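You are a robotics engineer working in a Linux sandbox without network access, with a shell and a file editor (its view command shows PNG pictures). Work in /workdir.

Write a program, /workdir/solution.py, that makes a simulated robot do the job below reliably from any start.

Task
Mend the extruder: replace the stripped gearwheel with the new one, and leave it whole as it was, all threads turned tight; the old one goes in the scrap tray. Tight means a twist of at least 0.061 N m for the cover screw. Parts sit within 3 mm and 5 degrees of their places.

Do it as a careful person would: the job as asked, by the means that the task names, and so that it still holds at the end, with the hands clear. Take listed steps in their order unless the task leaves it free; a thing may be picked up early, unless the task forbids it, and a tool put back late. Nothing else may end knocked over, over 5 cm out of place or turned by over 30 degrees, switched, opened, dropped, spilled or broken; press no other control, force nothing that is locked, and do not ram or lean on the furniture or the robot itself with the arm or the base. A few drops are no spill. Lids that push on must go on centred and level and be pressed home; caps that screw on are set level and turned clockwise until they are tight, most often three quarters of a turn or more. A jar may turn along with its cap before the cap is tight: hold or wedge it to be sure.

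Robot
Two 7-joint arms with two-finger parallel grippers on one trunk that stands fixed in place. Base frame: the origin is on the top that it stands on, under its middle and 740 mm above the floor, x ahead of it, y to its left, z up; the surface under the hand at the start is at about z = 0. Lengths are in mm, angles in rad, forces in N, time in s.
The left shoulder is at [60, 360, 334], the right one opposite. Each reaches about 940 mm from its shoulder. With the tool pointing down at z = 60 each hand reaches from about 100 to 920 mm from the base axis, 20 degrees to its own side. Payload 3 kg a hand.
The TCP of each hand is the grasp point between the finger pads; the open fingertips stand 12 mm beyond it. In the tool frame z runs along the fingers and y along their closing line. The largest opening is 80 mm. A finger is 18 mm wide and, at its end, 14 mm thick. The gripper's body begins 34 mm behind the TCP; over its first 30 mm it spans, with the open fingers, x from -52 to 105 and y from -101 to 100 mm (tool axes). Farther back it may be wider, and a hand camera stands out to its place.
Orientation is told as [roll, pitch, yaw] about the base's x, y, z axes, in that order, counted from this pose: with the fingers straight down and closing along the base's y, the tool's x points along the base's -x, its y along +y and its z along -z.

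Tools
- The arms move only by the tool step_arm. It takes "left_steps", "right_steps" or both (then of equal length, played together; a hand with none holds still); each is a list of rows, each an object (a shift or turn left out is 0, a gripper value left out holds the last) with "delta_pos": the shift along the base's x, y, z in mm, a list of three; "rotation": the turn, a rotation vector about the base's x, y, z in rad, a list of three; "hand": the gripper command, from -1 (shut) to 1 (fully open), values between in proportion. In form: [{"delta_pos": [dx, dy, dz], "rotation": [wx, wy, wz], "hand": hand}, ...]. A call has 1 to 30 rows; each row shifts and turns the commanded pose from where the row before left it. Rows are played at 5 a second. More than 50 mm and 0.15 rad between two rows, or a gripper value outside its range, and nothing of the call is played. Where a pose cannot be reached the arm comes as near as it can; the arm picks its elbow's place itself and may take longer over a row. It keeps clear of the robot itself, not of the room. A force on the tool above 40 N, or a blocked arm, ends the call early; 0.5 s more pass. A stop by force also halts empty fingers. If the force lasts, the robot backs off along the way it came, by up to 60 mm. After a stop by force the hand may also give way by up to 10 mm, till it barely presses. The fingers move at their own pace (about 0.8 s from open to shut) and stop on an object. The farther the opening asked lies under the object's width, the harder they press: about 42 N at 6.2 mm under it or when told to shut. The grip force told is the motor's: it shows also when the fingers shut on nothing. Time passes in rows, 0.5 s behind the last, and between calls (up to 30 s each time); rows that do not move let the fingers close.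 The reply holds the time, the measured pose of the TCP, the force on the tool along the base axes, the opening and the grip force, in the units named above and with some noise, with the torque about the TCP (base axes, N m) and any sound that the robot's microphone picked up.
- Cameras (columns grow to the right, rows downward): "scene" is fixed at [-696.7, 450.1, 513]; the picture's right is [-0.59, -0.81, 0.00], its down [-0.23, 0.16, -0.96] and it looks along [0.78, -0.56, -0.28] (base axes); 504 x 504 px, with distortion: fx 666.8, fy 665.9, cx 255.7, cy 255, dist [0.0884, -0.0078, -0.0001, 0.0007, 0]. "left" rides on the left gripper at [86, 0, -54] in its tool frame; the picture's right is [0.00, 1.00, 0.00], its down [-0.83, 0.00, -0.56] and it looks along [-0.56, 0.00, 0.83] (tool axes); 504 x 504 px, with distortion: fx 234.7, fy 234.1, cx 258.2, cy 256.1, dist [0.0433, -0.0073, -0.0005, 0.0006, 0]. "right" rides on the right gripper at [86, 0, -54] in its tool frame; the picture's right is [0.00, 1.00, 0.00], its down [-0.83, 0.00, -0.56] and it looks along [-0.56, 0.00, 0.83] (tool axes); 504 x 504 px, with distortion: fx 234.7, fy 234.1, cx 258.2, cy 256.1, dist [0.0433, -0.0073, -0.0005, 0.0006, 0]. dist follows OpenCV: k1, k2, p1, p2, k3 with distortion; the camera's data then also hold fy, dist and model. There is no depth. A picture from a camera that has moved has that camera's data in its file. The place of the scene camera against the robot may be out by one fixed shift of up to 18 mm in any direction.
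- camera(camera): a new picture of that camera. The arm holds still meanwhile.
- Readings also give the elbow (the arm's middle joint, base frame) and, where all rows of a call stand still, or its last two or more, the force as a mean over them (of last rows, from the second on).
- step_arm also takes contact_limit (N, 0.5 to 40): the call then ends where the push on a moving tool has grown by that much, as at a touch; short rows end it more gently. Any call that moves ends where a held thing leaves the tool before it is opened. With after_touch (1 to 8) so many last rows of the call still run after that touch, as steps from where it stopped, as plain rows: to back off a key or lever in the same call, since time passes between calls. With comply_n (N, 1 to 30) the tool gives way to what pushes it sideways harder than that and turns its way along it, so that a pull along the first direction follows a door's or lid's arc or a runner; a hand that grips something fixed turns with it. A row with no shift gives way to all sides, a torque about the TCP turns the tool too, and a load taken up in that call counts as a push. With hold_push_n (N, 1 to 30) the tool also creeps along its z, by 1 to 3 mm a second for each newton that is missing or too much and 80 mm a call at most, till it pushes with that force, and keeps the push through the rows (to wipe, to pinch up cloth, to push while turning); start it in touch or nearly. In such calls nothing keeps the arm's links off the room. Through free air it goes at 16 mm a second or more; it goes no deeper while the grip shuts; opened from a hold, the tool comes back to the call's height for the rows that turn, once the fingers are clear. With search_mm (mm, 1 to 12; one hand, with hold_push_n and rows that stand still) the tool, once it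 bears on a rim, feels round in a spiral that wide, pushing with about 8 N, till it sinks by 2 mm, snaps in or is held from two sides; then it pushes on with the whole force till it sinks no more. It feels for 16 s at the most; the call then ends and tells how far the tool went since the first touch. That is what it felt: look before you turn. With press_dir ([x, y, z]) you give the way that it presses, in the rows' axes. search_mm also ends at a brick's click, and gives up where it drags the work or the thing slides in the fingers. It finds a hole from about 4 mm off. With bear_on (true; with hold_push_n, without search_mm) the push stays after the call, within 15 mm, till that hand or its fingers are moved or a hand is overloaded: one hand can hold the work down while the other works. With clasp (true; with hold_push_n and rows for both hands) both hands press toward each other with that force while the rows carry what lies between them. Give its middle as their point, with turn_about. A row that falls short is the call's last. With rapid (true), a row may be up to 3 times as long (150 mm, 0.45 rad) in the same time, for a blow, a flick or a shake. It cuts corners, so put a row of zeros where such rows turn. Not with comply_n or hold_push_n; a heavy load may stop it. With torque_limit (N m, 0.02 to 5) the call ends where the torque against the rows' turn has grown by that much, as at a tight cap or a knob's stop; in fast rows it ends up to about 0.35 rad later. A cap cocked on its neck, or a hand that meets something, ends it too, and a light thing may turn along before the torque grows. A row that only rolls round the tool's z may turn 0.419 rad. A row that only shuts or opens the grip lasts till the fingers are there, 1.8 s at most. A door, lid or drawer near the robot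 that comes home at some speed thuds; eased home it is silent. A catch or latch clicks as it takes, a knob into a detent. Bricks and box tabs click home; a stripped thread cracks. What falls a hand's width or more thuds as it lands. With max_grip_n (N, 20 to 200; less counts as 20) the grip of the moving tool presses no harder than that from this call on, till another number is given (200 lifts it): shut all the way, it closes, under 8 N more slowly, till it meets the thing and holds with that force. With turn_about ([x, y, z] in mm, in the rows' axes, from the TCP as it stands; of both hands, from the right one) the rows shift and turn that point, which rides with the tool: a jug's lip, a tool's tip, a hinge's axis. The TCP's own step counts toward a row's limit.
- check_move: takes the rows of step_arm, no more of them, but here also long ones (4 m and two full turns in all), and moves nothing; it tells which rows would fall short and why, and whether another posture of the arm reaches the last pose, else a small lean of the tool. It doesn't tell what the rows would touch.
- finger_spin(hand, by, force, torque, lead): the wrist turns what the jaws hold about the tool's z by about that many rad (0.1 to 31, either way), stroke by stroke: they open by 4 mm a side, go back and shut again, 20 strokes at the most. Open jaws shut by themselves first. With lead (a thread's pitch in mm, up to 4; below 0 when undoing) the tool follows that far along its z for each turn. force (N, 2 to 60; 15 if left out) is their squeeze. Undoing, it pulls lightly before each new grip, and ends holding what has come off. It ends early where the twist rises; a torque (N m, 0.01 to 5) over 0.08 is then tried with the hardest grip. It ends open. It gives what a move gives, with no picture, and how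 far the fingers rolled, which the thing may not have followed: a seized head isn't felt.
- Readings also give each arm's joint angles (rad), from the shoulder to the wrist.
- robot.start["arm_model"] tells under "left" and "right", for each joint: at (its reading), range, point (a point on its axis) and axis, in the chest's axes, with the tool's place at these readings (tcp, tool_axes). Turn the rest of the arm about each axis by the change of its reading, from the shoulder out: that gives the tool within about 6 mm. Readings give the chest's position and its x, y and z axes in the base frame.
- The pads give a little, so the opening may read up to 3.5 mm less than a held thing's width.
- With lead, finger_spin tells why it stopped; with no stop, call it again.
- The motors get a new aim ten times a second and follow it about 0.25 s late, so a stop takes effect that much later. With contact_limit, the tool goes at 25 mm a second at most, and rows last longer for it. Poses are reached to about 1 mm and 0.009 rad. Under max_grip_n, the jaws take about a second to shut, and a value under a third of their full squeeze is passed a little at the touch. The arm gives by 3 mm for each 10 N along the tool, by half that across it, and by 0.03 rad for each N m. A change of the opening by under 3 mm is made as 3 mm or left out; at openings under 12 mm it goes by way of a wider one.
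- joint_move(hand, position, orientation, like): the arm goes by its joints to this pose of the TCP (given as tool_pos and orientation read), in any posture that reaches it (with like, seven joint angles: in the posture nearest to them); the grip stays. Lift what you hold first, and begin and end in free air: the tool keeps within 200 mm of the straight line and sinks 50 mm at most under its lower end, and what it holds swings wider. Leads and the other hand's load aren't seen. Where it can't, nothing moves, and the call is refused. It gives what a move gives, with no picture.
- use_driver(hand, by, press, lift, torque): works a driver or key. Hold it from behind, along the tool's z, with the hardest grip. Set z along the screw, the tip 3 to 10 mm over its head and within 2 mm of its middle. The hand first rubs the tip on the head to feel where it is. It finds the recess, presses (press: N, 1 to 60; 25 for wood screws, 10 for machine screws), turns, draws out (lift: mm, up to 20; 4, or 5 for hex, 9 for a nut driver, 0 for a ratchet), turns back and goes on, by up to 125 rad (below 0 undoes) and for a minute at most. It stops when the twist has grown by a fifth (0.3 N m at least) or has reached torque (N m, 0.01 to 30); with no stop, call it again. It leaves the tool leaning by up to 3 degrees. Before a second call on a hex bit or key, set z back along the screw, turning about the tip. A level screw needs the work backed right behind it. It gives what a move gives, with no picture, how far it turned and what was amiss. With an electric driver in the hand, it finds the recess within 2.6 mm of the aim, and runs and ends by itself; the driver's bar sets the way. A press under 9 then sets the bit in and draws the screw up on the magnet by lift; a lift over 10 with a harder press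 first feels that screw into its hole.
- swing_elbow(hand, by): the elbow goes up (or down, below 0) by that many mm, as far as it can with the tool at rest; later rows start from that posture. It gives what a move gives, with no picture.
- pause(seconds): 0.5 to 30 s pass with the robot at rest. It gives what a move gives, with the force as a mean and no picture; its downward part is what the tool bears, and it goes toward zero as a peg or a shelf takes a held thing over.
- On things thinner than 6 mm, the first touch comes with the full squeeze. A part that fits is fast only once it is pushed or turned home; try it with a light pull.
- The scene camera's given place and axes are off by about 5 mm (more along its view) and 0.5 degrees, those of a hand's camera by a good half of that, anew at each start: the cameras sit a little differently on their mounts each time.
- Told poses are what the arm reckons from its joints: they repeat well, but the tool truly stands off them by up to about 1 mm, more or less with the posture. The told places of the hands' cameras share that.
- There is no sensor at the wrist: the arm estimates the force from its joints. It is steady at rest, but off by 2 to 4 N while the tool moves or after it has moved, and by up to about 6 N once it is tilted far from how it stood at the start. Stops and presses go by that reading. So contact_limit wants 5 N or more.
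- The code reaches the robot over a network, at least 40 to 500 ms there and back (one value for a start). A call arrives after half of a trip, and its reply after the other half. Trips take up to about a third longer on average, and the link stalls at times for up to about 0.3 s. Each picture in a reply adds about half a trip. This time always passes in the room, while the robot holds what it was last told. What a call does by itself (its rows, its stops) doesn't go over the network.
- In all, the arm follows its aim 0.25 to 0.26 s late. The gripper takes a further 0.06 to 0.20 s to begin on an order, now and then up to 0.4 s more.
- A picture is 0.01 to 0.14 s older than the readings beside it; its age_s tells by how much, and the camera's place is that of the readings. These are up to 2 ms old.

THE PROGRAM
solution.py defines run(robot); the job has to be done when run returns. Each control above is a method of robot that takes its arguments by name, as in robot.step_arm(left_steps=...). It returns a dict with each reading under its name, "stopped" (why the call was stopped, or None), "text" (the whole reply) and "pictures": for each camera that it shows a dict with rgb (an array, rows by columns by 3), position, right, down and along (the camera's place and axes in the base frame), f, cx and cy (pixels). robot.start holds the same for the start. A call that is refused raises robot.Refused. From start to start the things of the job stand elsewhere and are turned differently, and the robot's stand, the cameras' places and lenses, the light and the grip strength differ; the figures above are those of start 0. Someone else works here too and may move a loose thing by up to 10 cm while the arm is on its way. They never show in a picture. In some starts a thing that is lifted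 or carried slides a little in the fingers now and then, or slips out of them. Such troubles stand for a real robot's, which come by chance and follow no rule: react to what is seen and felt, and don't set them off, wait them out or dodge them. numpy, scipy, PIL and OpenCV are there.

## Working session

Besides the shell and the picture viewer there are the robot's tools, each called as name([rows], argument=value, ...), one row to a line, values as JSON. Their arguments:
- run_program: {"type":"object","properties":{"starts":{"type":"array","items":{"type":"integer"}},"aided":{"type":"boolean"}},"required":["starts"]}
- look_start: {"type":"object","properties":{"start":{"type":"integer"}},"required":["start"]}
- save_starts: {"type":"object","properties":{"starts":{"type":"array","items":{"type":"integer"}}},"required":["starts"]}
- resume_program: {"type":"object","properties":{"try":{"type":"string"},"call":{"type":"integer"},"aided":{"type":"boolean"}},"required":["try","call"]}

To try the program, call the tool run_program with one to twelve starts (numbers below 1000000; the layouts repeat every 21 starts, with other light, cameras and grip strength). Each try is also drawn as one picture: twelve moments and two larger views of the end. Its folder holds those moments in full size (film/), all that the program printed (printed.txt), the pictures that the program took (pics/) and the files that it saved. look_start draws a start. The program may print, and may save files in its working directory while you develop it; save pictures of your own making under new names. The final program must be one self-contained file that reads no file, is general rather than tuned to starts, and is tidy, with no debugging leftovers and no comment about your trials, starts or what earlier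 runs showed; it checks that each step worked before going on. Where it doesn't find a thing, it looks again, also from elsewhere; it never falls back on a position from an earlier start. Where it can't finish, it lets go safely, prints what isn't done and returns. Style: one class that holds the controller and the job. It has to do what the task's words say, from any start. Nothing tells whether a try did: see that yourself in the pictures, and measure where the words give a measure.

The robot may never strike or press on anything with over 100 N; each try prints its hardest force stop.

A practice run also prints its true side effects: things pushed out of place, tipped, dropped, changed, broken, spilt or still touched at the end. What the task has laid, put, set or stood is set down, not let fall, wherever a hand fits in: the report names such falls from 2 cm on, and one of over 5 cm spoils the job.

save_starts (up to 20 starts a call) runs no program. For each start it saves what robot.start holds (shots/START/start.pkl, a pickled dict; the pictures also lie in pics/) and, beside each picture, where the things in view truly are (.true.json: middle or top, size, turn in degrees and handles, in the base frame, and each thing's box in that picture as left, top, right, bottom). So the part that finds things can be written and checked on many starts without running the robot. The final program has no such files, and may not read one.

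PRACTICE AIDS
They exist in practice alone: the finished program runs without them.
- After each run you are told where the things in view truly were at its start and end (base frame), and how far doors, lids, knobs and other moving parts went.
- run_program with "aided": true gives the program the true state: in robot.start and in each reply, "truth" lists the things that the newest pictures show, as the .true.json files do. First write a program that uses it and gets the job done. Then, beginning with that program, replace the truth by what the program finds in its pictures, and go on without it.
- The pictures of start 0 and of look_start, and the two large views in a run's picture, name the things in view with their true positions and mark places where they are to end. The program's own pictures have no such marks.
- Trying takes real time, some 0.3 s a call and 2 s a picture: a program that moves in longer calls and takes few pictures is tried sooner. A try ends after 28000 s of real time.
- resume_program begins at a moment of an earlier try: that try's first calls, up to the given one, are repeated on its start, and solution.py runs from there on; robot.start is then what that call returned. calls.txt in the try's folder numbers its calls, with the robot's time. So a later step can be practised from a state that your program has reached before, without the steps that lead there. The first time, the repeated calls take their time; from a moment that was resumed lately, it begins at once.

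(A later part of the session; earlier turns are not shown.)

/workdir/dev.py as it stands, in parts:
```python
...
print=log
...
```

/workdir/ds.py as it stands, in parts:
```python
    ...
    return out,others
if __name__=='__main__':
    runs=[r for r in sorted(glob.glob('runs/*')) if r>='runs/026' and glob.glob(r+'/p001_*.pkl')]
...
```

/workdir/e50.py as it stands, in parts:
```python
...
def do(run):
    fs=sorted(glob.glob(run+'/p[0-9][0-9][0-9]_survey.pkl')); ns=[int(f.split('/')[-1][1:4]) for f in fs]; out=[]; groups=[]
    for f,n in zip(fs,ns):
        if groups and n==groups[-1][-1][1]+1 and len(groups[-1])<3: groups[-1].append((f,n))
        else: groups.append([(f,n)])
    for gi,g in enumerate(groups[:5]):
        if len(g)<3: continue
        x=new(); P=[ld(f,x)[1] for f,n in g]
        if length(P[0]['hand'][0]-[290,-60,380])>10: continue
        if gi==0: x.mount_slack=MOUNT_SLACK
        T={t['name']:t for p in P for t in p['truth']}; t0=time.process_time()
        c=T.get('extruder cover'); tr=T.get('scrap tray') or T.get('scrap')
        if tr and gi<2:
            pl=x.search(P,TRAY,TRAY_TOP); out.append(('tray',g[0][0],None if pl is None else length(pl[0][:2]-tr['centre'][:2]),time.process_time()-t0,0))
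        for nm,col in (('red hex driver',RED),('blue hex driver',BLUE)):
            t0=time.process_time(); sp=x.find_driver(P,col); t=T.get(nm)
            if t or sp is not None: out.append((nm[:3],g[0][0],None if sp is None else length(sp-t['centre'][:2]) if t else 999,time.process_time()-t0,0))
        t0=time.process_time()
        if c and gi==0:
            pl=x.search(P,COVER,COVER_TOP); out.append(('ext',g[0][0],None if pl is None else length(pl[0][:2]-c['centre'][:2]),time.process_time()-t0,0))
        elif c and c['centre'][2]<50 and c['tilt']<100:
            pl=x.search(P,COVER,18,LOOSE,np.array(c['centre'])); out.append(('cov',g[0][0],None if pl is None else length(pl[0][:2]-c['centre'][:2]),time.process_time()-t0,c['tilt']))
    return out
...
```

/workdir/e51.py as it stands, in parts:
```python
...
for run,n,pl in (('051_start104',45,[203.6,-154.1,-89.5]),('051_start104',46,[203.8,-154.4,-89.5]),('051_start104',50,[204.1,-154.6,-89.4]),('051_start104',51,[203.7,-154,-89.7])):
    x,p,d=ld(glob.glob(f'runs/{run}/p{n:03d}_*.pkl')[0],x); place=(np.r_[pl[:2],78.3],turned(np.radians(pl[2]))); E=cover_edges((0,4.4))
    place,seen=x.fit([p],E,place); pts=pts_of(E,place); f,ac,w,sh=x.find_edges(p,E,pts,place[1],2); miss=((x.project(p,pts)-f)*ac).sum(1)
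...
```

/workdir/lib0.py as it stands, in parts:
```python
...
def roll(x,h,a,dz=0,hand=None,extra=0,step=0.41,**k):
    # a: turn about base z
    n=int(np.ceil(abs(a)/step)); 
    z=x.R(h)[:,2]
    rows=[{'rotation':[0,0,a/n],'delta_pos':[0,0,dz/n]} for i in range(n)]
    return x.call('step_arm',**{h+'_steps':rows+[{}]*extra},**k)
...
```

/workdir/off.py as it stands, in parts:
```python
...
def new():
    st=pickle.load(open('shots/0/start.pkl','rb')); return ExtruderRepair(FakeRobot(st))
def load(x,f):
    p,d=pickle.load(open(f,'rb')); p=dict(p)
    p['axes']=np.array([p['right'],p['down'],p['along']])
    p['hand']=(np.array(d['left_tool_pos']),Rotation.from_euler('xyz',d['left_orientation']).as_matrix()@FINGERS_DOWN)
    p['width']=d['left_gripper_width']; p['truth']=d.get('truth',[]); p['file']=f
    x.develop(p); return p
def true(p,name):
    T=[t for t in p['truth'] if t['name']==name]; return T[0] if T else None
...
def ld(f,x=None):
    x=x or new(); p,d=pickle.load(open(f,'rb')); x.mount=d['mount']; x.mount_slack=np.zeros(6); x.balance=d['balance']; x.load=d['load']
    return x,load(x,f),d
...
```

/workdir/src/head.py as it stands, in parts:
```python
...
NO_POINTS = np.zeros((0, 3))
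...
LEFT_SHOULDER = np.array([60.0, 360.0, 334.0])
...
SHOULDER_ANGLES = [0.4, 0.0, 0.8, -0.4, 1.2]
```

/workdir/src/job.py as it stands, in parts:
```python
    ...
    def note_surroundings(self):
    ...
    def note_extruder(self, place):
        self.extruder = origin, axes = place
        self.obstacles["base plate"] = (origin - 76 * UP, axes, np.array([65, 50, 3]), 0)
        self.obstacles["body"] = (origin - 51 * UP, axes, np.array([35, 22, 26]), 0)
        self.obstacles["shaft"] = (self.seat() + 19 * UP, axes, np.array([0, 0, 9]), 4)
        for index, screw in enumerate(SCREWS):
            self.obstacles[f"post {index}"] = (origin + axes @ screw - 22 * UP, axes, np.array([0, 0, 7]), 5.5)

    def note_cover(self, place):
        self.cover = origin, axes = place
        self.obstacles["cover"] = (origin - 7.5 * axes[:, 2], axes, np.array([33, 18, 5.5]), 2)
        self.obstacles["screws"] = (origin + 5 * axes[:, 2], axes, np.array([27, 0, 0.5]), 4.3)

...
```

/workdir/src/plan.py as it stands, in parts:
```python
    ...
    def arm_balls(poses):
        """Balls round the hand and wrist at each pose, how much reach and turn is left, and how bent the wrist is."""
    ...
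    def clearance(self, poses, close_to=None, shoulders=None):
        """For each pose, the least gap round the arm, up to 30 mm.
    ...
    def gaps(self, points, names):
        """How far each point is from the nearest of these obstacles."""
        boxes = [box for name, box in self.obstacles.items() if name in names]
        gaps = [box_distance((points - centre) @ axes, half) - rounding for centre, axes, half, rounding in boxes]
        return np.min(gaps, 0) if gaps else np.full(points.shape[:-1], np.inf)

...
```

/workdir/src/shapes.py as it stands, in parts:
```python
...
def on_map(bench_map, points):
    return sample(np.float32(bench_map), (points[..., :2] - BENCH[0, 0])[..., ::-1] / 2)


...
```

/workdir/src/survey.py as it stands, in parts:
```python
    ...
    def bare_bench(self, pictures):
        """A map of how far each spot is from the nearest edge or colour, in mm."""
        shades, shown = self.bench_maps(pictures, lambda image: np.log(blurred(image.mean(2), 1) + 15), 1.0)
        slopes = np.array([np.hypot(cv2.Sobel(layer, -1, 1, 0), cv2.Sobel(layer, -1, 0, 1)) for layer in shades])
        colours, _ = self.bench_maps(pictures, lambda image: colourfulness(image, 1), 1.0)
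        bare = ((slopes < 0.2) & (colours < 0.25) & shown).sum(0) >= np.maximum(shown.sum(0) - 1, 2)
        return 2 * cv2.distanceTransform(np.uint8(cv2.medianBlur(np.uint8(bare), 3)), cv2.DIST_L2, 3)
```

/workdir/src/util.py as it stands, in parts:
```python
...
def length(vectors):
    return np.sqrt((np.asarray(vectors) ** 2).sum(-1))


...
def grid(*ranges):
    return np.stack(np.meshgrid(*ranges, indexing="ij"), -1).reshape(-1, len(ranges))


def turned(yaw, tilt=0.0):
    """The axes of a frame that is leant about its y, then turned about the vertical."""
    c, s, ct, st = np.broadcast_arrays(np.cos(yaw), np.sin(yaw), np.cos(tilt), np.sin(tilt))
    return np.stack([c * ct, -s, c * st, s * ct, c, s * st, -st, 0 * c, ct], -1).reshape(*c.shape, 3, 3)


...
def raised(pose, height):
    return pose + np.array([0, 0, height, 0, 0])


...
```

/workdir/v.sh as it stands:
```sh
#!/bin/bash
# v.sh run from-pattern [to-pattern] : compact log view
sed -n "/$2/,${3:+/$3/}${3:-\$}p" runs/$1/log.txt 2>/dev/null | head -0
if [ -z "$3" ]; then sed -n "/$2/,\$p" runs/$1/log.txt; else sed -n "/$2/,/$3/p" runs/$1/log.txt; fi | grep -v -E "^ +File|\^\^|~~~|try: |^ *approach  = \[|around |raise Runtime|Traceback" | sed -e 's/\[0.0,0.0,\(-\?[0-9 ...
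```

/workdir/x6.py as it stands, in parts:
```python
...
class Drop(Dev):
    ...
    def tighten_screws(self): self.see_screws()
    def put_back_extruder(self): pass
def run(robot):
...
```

```bash
cd /workdir && for s in 130; do grep -E "fit_gear|grip_gear|brownness" runs/052_start$s/log.txt | tail -42 | sed 's/^ *//' | cut -c1-90 | tr '\n' ';' | sed 's/fit_gear  = //g; s/\.0,/,/g'; echo; done; for s in 134 137; do echo == $s; W=140 ./v.sh 052_start$s 'DROP put_in' | grep -v -E "^fit = |^fit_gear|check_move|brownness|^pic[0-9]+ t=[0-9.]+ [^ ]+ w=[0-9.]+$|survey|gear_spots" | head -90; done
```

```text
(<[252.3,-118.2,1.0] [0,36.9,112.4]> 1.50) ;(<[247.6,-99.6,15.0] [180,77.2,99.7]> 2.38) ;brownness  = 0.50986904 ;> grip_gear call 265 t=478.6 ;(<[248.2,-99.9,15.0] [180,77.2,99.7]> 1.18) ;grip_gear  = False ;(<[250.2,-107.7,4.6] [0,12.2,-128.6]> 1.26) ;(<[252,-100.3,8.5] [0,39.9,-109.3]> 1.51) ;(<[239.3,-112.2,15.3] [-180,63.5,-145.0]> 1.44) ;(<[269.9,-112.3,15.7] [0,75,-177.2]> 1.66) ;(<[249.4,-107.6,5.3] [0,5.6,121.8]> 1.17) ;(<[253.7,-101.2,5.0] [0,40.6,-119.3]> 1.21) cpu 4;(<[248.2,-98.7,16.1] [-180,71.1,91.8]> 1.46) cpu 4;(<[247.9,-100.3,14.3] [180,82.2,99.2]> 1.91) cpu 6;brownness  = 0.51654696 ;> grip_gear call 281 t=510.1 ;(<[248.1,-100.4,14.3] [180,82.2,99.2]> 1.17) ;grip_gear  = False ;(<[263.1,-105.1,0.8] [0,7.6,-84.3]> 1.15) ;(<[254.3,-116.5,3.0] [0,34.5,124.5]> 1.51) ;(<[237.2,-121.3,14.7] [-180,58.9,-178.0]> 1.42) ;(<[269.9,-112.5,16.1] [-0,74.4,-177.4]> 1.60) cpu 3;(<[249.2,-107.6,6.2] [-0,5.5,94.1]> 1.27) ;(<[254.2,-117.3,2.4] [0,37.6,128.0]> 1.26) cpu 4;(<[247.7,-99.3,15.5] [180,76.8,99.6]> 1.74) cpu 4;(<[247.8,-100,14.6] [-180,81.5,99.4]> 1.92) cpu 7;brownness  = 0.53241146 ;> grip_gear call 297 t=553.4 ;(<[248,-100.5,14.6] [-180,81.5,99.4]> 1.11) ;grip_gear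  = False ;(<[249.7,-116.1,1.4] [0,13,-70.0]> 1.42) ;(<[254.1,-116.5,2.6] [0,34.7,125.4]> 1.51) ;(<[237.2,-121.2,16.3] [180,60.3,-176.6]> 1.36) ;(<[269.8,-112,16.3] [0,73.3,-176.4]> 1.66) cpu 3;(<[248.8,-108.2,5.9] [0,6.9,90.7]> 1.23) ;(<[253.1,-117.9,2.7] [0,36.9,123.9]> 1.24) cpu 4;(<[247.7,-99.9,15.1] [180,79.7,98.8]> 1.88) cpu 4;(<[247.8,-100.3,14.4] [180,82.4,99.0]> 1.97) cpu 6;brownness  = 0.5567877 ;> grip_gear call 313 t=596.9 ;(<[248.1,-100.9,14.4] [180,82.4,99.0]> 1.32) ;grip_gear  = False ;
== 134
DROP put_in_tray from [249.08 -69.71 105.15 -4.04 0. ] 0
approach = None 
> find_gear t=309.0 (stripped gearwheel)
pic28 t=315.6 [289.5,-60.0,379.8,0,0.45] w=37.1 old[249,-70,20]y133t0
> fit_new_gear t=331.7 
> find_gear t=335.4 (new gearwheel)
> grip_gear t=343.3 
lower ([319.63,-365.76,21.13,-0.2,0]) = 0.67 
hold = True 
sight_held_gear = [-0.42,11.19,0.1] 
grip_gear = True cpu 4
> insert_gear t=361.7 
! t=365.0 step_arm {'stopped': 'stopped in row 13 (left hand): the held thing left the tool; the commanded pose is now the measured one', 'h
approach = None 
insert_gear = False 
pic38 t=369.0 [266.2,-233.4,101.3,-1.2,0.4] w=37.1 new[325,-329,11]y-75t120
> find_gear t=369.0 (new gearwheel)
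> grip_gear t=401.8 
lower ([328.05,-329.45,21.76,0.01,-0.2]) = 0.24 
hold = True 
sight_held_gear = None 
grip_gear = True cpu 4
> set_aside t=430.6 
pic48 t=437.0 [121.8,-50.0,43.2,0.01,0.75] w=24.7 new[111,-49,39]y-114t67
sight_held_gear = None 
see_held_gear () = False 
! t=442.2 step_arm {'stopped': "stopped in row 15 (left hand): touch"} [122.1, -50.8, 19.2] [0.3, -2.3, 2.9]
lower ([121.81,-49.93,19.26,0,0.75] 8 12) = -0.06 
set_aside = <[126.6,-50.9,8.7] [1.0,-65.6,-0.5]> 
pic49 t=448.1 [280.7,-222.1,102.0,-0.6,0.4] w=42.7 new[99,-41,11]y-101t120
> find_gear t=448.1 (new gearwheel)
> grip_gear t=452.5 
lower ([108.35,-43.0,20.56,-0.28,0.6]) = 0.24 
hold = True 
pic53 t=465.2 [108.8,-43.2,20.5,-0.27,0.6] w=24.3 new[99,-40,11]y-100t120
sight_held_gear = [-1.56,9.08,-2.72] 
grip_gear = True 
> set_aside t=468.4 
pic54 t=471.9 [114.2,-49.6,43.4,0,0.75] w=24.3 new[103,-50,35]y-86t111
sight_held_gear = [-0.88,9.14,-2.69] 
see_held_gear () = False 
! t=477.2 step_arm {'stopped': "stopped in row 15 (left hand): touch"} [115.0, -49.8, 19.9] [-0.3, -1.8, 1.8]
lower ([114.2,-49.57,19.16,0,0.75] 8 12) = 0.74 
set_aside = <[119.4,-50.4,17.9] [-179.4,-70.1,179.7]> 
pic55 t=483.4 [280.6,-222.0,101.1,-0.6,0.4] w=43.4 new[100,-50,11]y-85t120
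> find_gear t=483.4 (new gearwheel)
> grip_gear t=488.0 
lower ([108.44,-49.9,20.88,0,0.5]) = 0.22 
hold = True 
sight_held_gear = [-2.06,9.41,-2.62] 
grip_gear = True 
> set_aside t=504.0 
pic60 t=507.1 [120.5,-49.6,43.4,0.01,0.75] w=24.3 new[109,-50,36]y-87t106
sight_held_gear = [-1.66,9.53,-2.58] 
see_held_gear () = False 
! t=512.5 step_arm {'stopped': "stopped in row 16 (left hand): touch"} [120.7, -49.3, 19.7] [0.6, -1.6, 2.1]
lower ([120.5,-49.56,19.41,0,0.75] 8 12) = 0.29 
set_aside = <[125.9,-49.3,16.6] [179.2,-75.0,-178.9]> 
pic61 t=518.6 [281.1,-221.7,101.5,-0.59,0.4] w=43.4 new[105,-52,11]y-84t120
> find_gear t=518.6 (new gearwheel)
> grip_gear t=523.0 
lower ([113.46,-52.71,21.84,-0.15,0.5]) = -0.24 
hold = True 
pic65 t=535.5 [113.5,-52.5,21.5,-0.15,0.5] w=24.3 new[105,-51,11]y-84t120
sight_held_gear = [-2.96,10.39,-2.6] 
grip_gear = True 
> set_aside t=538.6 
pic66 t=542.2 [120.5,-50.1,42.6,0,0.75] w=24.3 new[110,-50,34]y-82t106
sight_held_gear = [-2.1,9.72,-2.58] 
see_held_gear () = False 
! t=547.5 step_arm {'stopped': "stopped in row 14 (left hand): touch"} [120.4, -50.4, 20.3] [-0.6, -1.2, 1.3]
lower ([120.51,-50.1,18.98,0,0.75] 8 12) = 1.32 
set_aside = <[125.7,-50.5,17.6] [-179.8,-74.7,179.6]> 
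pic67 t=553.5 [281.2,-222.2,101.3,-0.59,0.4] w=43.4 new[105,-50,11]y-75t120
> find_gear t=553.5 (new gearwheel)
> grip_gear t=558.0 
lower ([115.4,-50.21,22.8,0,0.8]) = 0.20 
hold = True 
sight_held_gear = [-2.11,9.66,0.27] 
grip_gear = True 
> set_aside t=572.2 
pic72 t=580.0 [148.4,-80.4,43.0,-0.79,-0.3] w=24.1 new[152,-85,28]y-108t177
sight_held_gear = [-2.05,9.66,0.25] 
see_held_gear () = False 
! t=582.8 step_arm {'stopped': "stopped in row 2 (left hand): touch"} [148.4, -80.0, 30.5] [0.1, -0.6, 0.5]
lower ([148.38,-80.44,18.89,-0.79,-0.29] 8 12) = 11.61 
pic73 t=591.1 [168.2,-34.4,42.3,-3.14,-0.3] w=24.1 new[161,-34,28]y118t177
sight_held_gear = [-3.88,11.08,0.23] 
see_held_gear () = False 
! t=594.2 step_arm {'stopped': "stopped in row 4 (left hand): touch"} [168.9, -34.4, 30.2] [-0.9, -0.7, 1.4]
== 137
DROP put_in_tray from [ 252.68 -181.58 105.13 -2.08 0. ] 0
approach = None 
> find_gear t=335.6 (stripped gearwheel)
pic27 t=339.9 [290.2,-60.1,380.3,0,0.45] w=37.0 old[362,-268,13]y-158t90
pic30 t=354.2 [258.5,-308.4,65.9,-3.2,0.2] w=37.0 new[329,-311,16]y27t0
> grip_gear t=382.2 
lower ([355.05,-264.54,19.19,-3.06,0.6]) = 0.11 
hold = True 
pic37 t=408.2 [355.1,-264.1,19.2,-3.06,0.6] w=29.7 old[361,-263,13]y-155t90
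sight_held_gear = None 
grip_gear = True cpu 3
> put_in_tray t=411.4 
pic38 t=418.0 [250.3,-44.4,72.6,-0.01,0.75] w=29.7 old[244,-44,67]y17t86
sight_held_gear = None 
see_held_gear () = False 
! t=424.6 step_arm {'stopped': "stopped in row 14 (left hand): touch"} [251.7, -44.1, 22.9] [-0.9, 0.3, 1.4]
lower ([251.1,-44.3,22.98,-0.02,0.75] 6 10) = -0.08 
> find_gear t=427.7 (stripped gearwheel)
pic40 t=429.3 [287.8,-44.1,58.5,0.01,0.6] w=42.8 old[244,-39,17]y20t90 tra[249,-50,13]y-89t0
> fit_new_gear t=431.7 
> find_gear t=442.3 (new gearwheel)
> grip_gear t=473.5 
lower ([329.51,-310.42,21.14,-0.1,0]) = -0.24 
hold = True 
pic51 t=490.0 [329.6,-309.7,21.1,-0.09,0] w=24.1 new[330,-309,16]y27t1
sight_held_gear = [-1.33,9.84,-0.02] 
grip_gear = True cpu 5
> insert_gear t=493.6 
! t=497.9 step_arm {'heard': 'thud'} [281.7, -245.6, 104.8] [-0.3, -1.5, -0.7]
DROP insert_gear from [ 281.26 -246.08 104.49 -1.04 -0. ] 0
approach = None 
insert_gear = False 
pic52 t=503.0 [270.7,-231.0,101.5,-1.0,0.4] w=37.0 new[326,-299,11]y97t120
> find_gear t=503.0 (new gearwheel)
> grip_gear t=524.3 
lower ([321.73,-293.49,20.54,-3.86,0.3]) = 0.76 
hold = True 
pic59 t=537.8 [321.9,-293.3,21.2,-3.85,0.3] w=24.9 new[327,-298,11]y95t121
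sight_held_gear = None 
grip_gear = True 
> set_aside t=541.2 
pic60 t=552.4 [121.4,-73.9,43.1,0.02,0.75] w=24.9 new[111,-73,37]y-86t95
sight_held_gear = None 
see_held_gear () = False 
! t=558.4 step_arm {'stopped': "stopped in row 17 (left hand): touch"} [121.4, -74.0, 18.8] [-0.5, 0.9, 2.6]
lower ([121.4,-73.82,19.57,0.01,0.75] 8 12) = -0.77 
set_aside = <[126.6,-73.7,13.3] [173.3,-85.3,-172.7]> 
pic61 t=564.3 [280.2,-223.2,101.5,-0.59,0.4] w=42.9 new[112,-73,13]y-96t90
> find_gear t=564.3 (new gearwheel)
> grip_gear t=569.2 
lower ([120.26,-73.55,20.54,-0.12,0.4]) = -0.64 
hold = True 
pic65 t=584.9 [120.1,-73.5,19.8,-0.11,0.4] w=24.4 new[112,-72,13]y-96t90
sight_held_gear = [-1.96,8.82,-1.95] 
grip_gear = True 
> set_aside t=588.2 
pic66 t=591.7 [121.0,-73.8,42.4,0.02,0.75] w=24.4 new[111,-74,39]y-124t70
sight_held_gear = [-1.78,8.03,-1.98] 
see_held_gear () = False 
! t=597.2 step_arm {'stopped': "stopped in row 14 (left hand): touch"} [120.9, -73.6, 18.7] [-0.8, 0.3, 0.7]
lower ([121.0,-73.71,18.66,0,0.75] 8 12) = 0.04 
set_aside = <[126.2,-73.5,9.8] [-0.1,-70.2,1.0]> 
pic67 t=603.1 [280.3,-222.1,101.6,-0.59,0.4] w=43.4 new[97,-74,11]y-45t120
> find_gear t=603.1 (new gearwheel)
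> grip_gear t=608.0 
lower ([105.52,-73.72,21.32,0.01,0.5]) = 0.28 
hold = True 
pic71 t=621.1 [104.8,-74.1,21.5,0.02,0.5] w=24.4 new[97,-74,11]y-46t120
sight_held_gear = [-3.13,9.88,-2.58] 
grip_gear = True 
> set_aside t=624.5 
pic72 t=627.6 [120.6,-74.4,43.6,0.01,0.75] w=24.4 new[110,-74,36]y-63t105
sight_held_gear = [-3.22,10.18,-2.58] 
see_held_gear () = False 
! t=633.3 step_arm {'stopped': "stopped in row 16 (left hand): touch"} [120.8, -74.6, 20.2] [-0.8, 0.1, 0.1]
lower ([120.59,-74.35,19.63,0,0.75] 8 12) = 0.57 
set_aside = <[126.6,-74.6,16.8] [179.2,-75.2,-178.6]> 
pic73 t=639.5 [280.3,-222.7,100.9,-0.59,0.4] w=43.5 new[106,-75,11]y-45t120
> find_gear t=639.5 (new gearwheel)
> grip_gear t=644.7 
lower ([113.54,-74.97,21.41,0,0.4]) = 0.49 
hold = True 
pic77 t=656.3 [113.2,-75.1,21.7,0.01,0.4] w=24.4 new[106,-75,11]y-46t120
sight_held_gear = [-2.5,9.93,-2.47] 
grip_gear = True 
> set_aside t=659.8 
pic78 t=662.7 [120.2,-74.8,43.7,0.01,0.75] w=24.4 new[110,-75,36]y-71t100
sight_held_gear = [-3.24,10.65,-2.46] 
see_held_gear () = False 
! t=668.0 step_arm {'stopped': "stopped in row 15 (left hand): touch"} [120.4, -74.8, 20.2] [-0.8, 1.1, 2.1]
```

```bash
cd /workdir && export OMP_NUM_THREADS=1 OPENBLAS_NUM_THREADS=1 && W=140 ./v.sh 052_start134 'pic73 ' | grep -E "^(hold|set_aside|lower|Stopped|approach|grip_gear|!)|new\[" | cut -c1-120 | head -24; echo; W=140 ./v.sh 052_start137 'pic78 ' | grep -E "^(hold|set_aside|lower|Stopped|approach|grip_gear|!)|new\[" | cut -c1-120 | tail -12; cat > e54.py <<'EOF'
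exec(open('off.py').read())
def scene(run,n0):
    x=new(); L=lambda n: ld(glob.glob(f'runs/{run}/p{n:03d}_*.pkl')[0],x)
    x.overviews=[L(n)[1] for n in range(n0,n0+3)]; x.note_surroundings(); _,p,d=L(n0+2); x.note_extruder(d['extruder']); x.state=d
    x.aim=np.r_[d['left_tool_pos'],d['yaw'],d['left_orientation'][1]]
    c=[true(p,'extruder cover') for p in x.overviews if true(p,'extruder cover')][0]; x.note_cover((np.r_[c['centre'][:2],16],turned(np.radians(c['yaw']))))
    return x
if __name__=='__main__':
  ims=[]
  for run,n0 in (('052_start134',28),('052_start137',27)):
    x=scene(run,n0); x.opening=43; x.load=NO_POINTS
    S=grid(np.arange(30,400,12),np.arange(-450,20,12),[0]); S=S[(x.gaps(S,x.obstacles)>30)&(length(S[:,:2]-LEFT_SHOULDER[:2])>390)]
    S=S[on_map(x.bare_bench(x.overviews),S[:,None])[:,0]>20]
    Y=np.arange(-5.4,0.8,np.pi/8); ok={}
    for t in (0.75,0.6,0.2,-0.3,-0.44):
        P=np.array([[*s[:2],20,y,t] for s in S for y in Y]); ok[t]=((x.clearance(P,(),SHOULDER_ANGLES)>3)&(x.clearance(raised(P,28),None,SHOULDER_ANGLES)>3)&(x.arm_balls(P)[3]>170)).reshape(len(S),len(Y))
    print(run,len(S),{t:int(o.sum()) for t,o in ok.items()},'both .75/-.44',(ok[0.75]&ok[-0.44]).sum(),'.75/opp .75',(ok[0.75]&np.roll(ok[0.75],8,1)).sum(),'.2/-.44',(ok[0.2]&ok[-0.44]).sum(),'.2/.75',(ok[0.2]&ok[0.75]).sum(),'-.44/opp',(ok[-0.44]&np.roll(ok[-0.44],8,1)).sum())
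    for k,b in (('both',ok[0.75]&ok[-0.44]),('opp',ok[0.75]&np.roll(ok[0.75],8,1)),('neg',ok[-0.44])):
        i,j=np.nonzero(b); print(k,[(int(S[a,0]),int(S[a,1]),round(Y[c],1)) for a,c in list(zip(i,j))[::max(1,len(i)//12)]].__repr__().replace('np.float64',''))
EOF
time python3 e54.py
```

```text
pic73 t=591.1 [168.2,-34.4,42.3,-3.14,-0.3] w=24.1 new[161,-34,28]y118t177
! t=594.2 step_arm {'stopped': "stopped in row 4 (left hand): touch"} [168.9, -34.4, 30.2] [-0.9, -0.7, 1.4]
lower ([168.13,-34.31,18.89,-3.14,-0.29] 8 12) = 11.31 
pic74 t=600.3 [63.5,-139.5,42.8,-3.92,-0.29] w=24.1 new[59,-135,25]y73t178
! t=603.8 step_arm {'stopped': "stopped in row 6 (left hand): touch"} [63.3, -139.0, 33.2] [-1.8, -0.2, 2.4]
lower ([62.9,-138.76,23.22,-3.93,-0.25] 8 12) = 9.98 
set_aside = <[59.6,-135.2,10.0] [-0.3,0.1,135.0]> cpu 8
pic75 t=609.9 [233.7,-197.6,106.9,-3.4,0.2] w=43.2 new[59,-135,16]y72t180
! t=609.9 check_move {'left hand would fall short': 'row 12, 17, 18, 19, 20, 21, 22, 23, 24, 25, 26, 27 (row 12: the arm
! t=637.7 check_move {'left hand would fall short': 'row 17, 18, 19, 20, 21, 22, 23, 24, 25, 26, 27 (row 17: the arm wou
! t=637.7 check_move {'left hand would fall short': 'row 11, 12, 13, 14, 15, 16, 17, 18, 19, 20, 21, 22, 23, 24 (row 11:
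lower ([59.96,-136.22,31.11,-4.3,-0.3]) = 0.09 
hold = True 
pic79 t=683.1 [60.1,-136.1,31.1,-4.3,-0.31] w=24.1 new[59,-135,16]y72t179
grip_gear = True cpu 5
pic80 t=692.5 [254.7,-207.5,106.1,-1.79,-0.31] w=24.1 new[254,-209,91]y-144t180
! t=697.4 step_arm {'stopped': "stopped in row 6 (left hand): touch"} [254.2, -207.7, 75.9] [0.3, -0.2, 2.3]
lower ([254.39,-206.91,67.87,-1.78,-0.31] 2 11) = 8.03 
! t=701.0 step_arm {'stopped': "stopped in row 7 (left hand): touch"} [254.5, -207.1, 76.2] [0.3, -3.8, 1.2]
lower ([254.51,-206.33,67.87,-1.78,-0.31] 2 11) = 8.33 
! t=704.1 step_arm {'stopped': "stopped in row 5 (left hand): touch"} [254.5, -206.1, 76.9] [2.5, -5.1, 1.8]
lower ([254.16,-206.05,67.87,-1.78,-0.31] 2 11) = 9.03 
! t=707.1 step_arm {'stopped': "stopped in row 5 (left hand): touch"} [254.5, -206.2, 76.8] [1.5, -4.9, 0.8]
lower ([253.41,-206.7,67.87,-1.78,-0.31] 2 11) = 8.93 

! t=909.4 check_move {'left hand would fall short': 'row 11 (row 11: the arm would meet the other arm; short by 18.0 mm 
approach = None 
grip_gear = False 
approach = None 
grip_gear = False 
approach = None 
grip_gear = False 
approach = None 
grip_gear = False 
approach = None 
grip_gear = False 
Stopped, as the new gearwheel did not go in. Not done: fitting the new gearwheel, putting on the cover, tightening the s
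052_start134 227 {0.75: 123, 0.6: 247, 0.2: 257, -0.3: 279, -0.44: 148} both .75/-.44 0 .75/opp .75 2 .2/-.44 10 .2/.75 0 -.44/opp 0
both []
opp [(30, -150, (-3.0)), (30, -150, (0.1))]
neg [(30, -150, (-5.4)), (42, -138, (-5.0)), (54, -126, (-4.2)), (78, -126, (-3.0)), (90, -102, (-3.4)), (102, -54, (-3.8)), (114, -66, (-3.8)), (126, -66, (-3.8)), (138, -78, (-4.2)), (150, -78, (-4.2)), (162, -66, (-3.8)), (318, -306, (-0.3)), (342, -258, (0.1))]
052_start137 209 {0.75: 77, 0.6: 200, 0.2: 207, -0.3: 234, -0.44: 151} both .75/-.44 0 .75/opp .75 2 .2/-.44 7 .2/.75 0 -.44/opp 0
both []
opp [(66, -126, (-2.7)), (66, -126, (0.5))]
neg [(30, -150, (-5.4)), (42, -138, (-4.2)), (54, -126, (-4.2)), (78, -138, (-4.2)), (78, -114, (-3.4)), (90, -102, (-3.4)), (102, -102, (-3.8)), (114, -102, (-3.8)), (126, -90, (-4.2)), (138, -66, (-4.2)), (150, -66, (-4.6)), (174, -102, (-3.4)), (330, -114, (0.1))]
real	0m19.311s
user	0m16.890s
sys	0m2.151s
```

```bash
cd /workdir && ls src && wc -l src/*.py && cat src/gear.py
```

```text
gear.py
head.py
init.py
job.py
motion.py
plan.py
shapes.py
survey.py
tail.py
util.py
vision.py
   68 src/gear.py
   35 src/head.py
   28 src/init.py
  810 src/job.py
   93 src/motion.py
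  194 src/plan.py
  153 src/shapes.py
   88 src/survey.py
    4 src/tail.py
  103 src/util.py
  140 src/vision.py
 1716 total

    # ------------------------------------------------------------------ seeing a gearwheel

    @staticmethod
    def line_map(picture, sigma):
        """For each pixel, the products of the shade's slopes, whatever the contrast there."""
        shade = np.log(blurred(picture["image"].mean(2), 0.5) + 12)
        x, y = cv2.Sobel(shade, -1, 1, 0, scale=1 / 8), cv2.Sobel(shade, -1, 0, 1, scale=1 / 8)
        contrast = 0.5 * (x * x + y * y + blurred(x * x + y * y, 2)) + 0.015 ** 2
        return blurred(np.dstack([x * x, 2 * x * y, y * y]) / contrast[..., None], sigma)

    def gear_scores(self, picture, lines, middles, axes):
        """How well the picture's lines agree with a gearwheel that has its disc at each middle, along each axis."""
        radius, angle, height, axial, from_side, from_end, from_anywhere, along, across = GEAR_MARKS.T
        outward, around = turned(angle)[:, :, 0], turned(angle)[:, :, 1]
        view = unit(self.camera_place(picture)[0] - middles)
        rise = (view * axes).sum(1)[:, None]
        front = unit(view - rise * axes)
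        frames = np.stack([front, np.cross(axes, front), axes], 1)
        points = middles[:, None] + (radius[:, None] * outward + (height - DISC_MIDDLE)[:, None] * UP) @ frames
        ways = np.where(axial[:, None], UP, around) @ frames
        pixels = self.project(picture, points)
        u, v = np.moveaxis(unit(self.project(picture, points + 0.3 * ways) - pixels), -1, 0)
        xx, xy, yy = np.moveaxis(sample(lines, pixels), -1, 0)
        strength = xx * v * v - xy * u * v + yy * u * u
        facing = from_side * np.sqrt(1.001 - rise ** 2) + from_end * rise + from_anywhere
        return ((strength * along + (xx + yy - strength) * across) * (3 * facing).clip(0, 1)).sum(1)

    def fit_gear(self, pictures, middles, axes, slack, frame=np.eye(3)):
        """Fit a gearwheel to the pictures, from guesses at its disc's middle and its axis.

        slack tells how far the best guess may be off: a shift along the frame's axes, and a turn about them.
        Returns the place and a score.
        """
        middles, axes = np.atleast_2d(middles, axes)
        guesses, changes, spread = np.arange(len(middles)), np.zeros((len(middles), 6)), 1.0
        for sigma in (2.0, 1.3, 0.8, 0.5):
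            maps = [self.line_map(picture, sigma) for picture in pictures]
            for _ in range(4):
                parents = self.random.integers(len(guesses), size=250)
                offspring = changes[parents] + self.random.normal(0, spread, (250, 6)) * (np.array(slack) > 0)
                guesses, changes = np.r_[guesses, guesses[parents]], np.vstack([changes, offspring])
                shifts, turns = ((changes * slack).reshape(-1, 2, 3) @ frame.T).transpose(1, 0, 2)
                tried = middles[guesses] + shifts, Rotation.from_rotvec(turns).apply(axes[guesses])
                scores = np.mean([self.gear_scores(*pair, *tried) for pair in zip(pictures, maps)], 0)
                best = np.argsort(0.02 * length(changes) ** 2 - scores)[:int(8 + 30 * spread)]
                guesses, changes, spread = guesses[best], changes[best], 0.78 * spread
        middle, axis = tried[0][best[0]], tried[1][best[0]]
        return gear_place(middle, turned(np.arctan2(axis[1], axis[0]), np.arccos(min(axis[2], 1)))), scores[best[0]]

    def gear_near(self, pictures, point):
        """The place and the score of the gearwheel that fits best near the point, however it lies."""
        middles = point + grid(np.arange(-15, 16, 3), np.arange(-15, 16, 3), [0, 5])
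        best = None
        for leans in GEAR_LEANS:
            axes = np.unique(turned(*grid(np.arange(12) * np.pi / 6, leans).T)[:, :, 2].round(6), axis=0)
            spot, lean = grid(np.arange(len(middles)), np.arange(len(axes))).T
            fit = self.fit_gear(pictures, middles[spot], unit(axes)[lean], [1.5, 1.5, 2, 0.12, 0.12, 0.12])
            best = max(best or fit, fit, key=lambda fit: fit[1])
            if best[1] > GEAR_PLAIN:
                break
        return best

    def brownness(self, pictures, place):
        """How brown a gearwheel is: the stripped one is, the new one is grey."""
        points = grid([-8, 0, 8], [-8, 0, 8], [8, 14]) @ place[1].T + place[0]
        return np.median([sample(tint(picture["image"], BRASS), self.project(picture, points[None]))
                          for picture in pictures])
```

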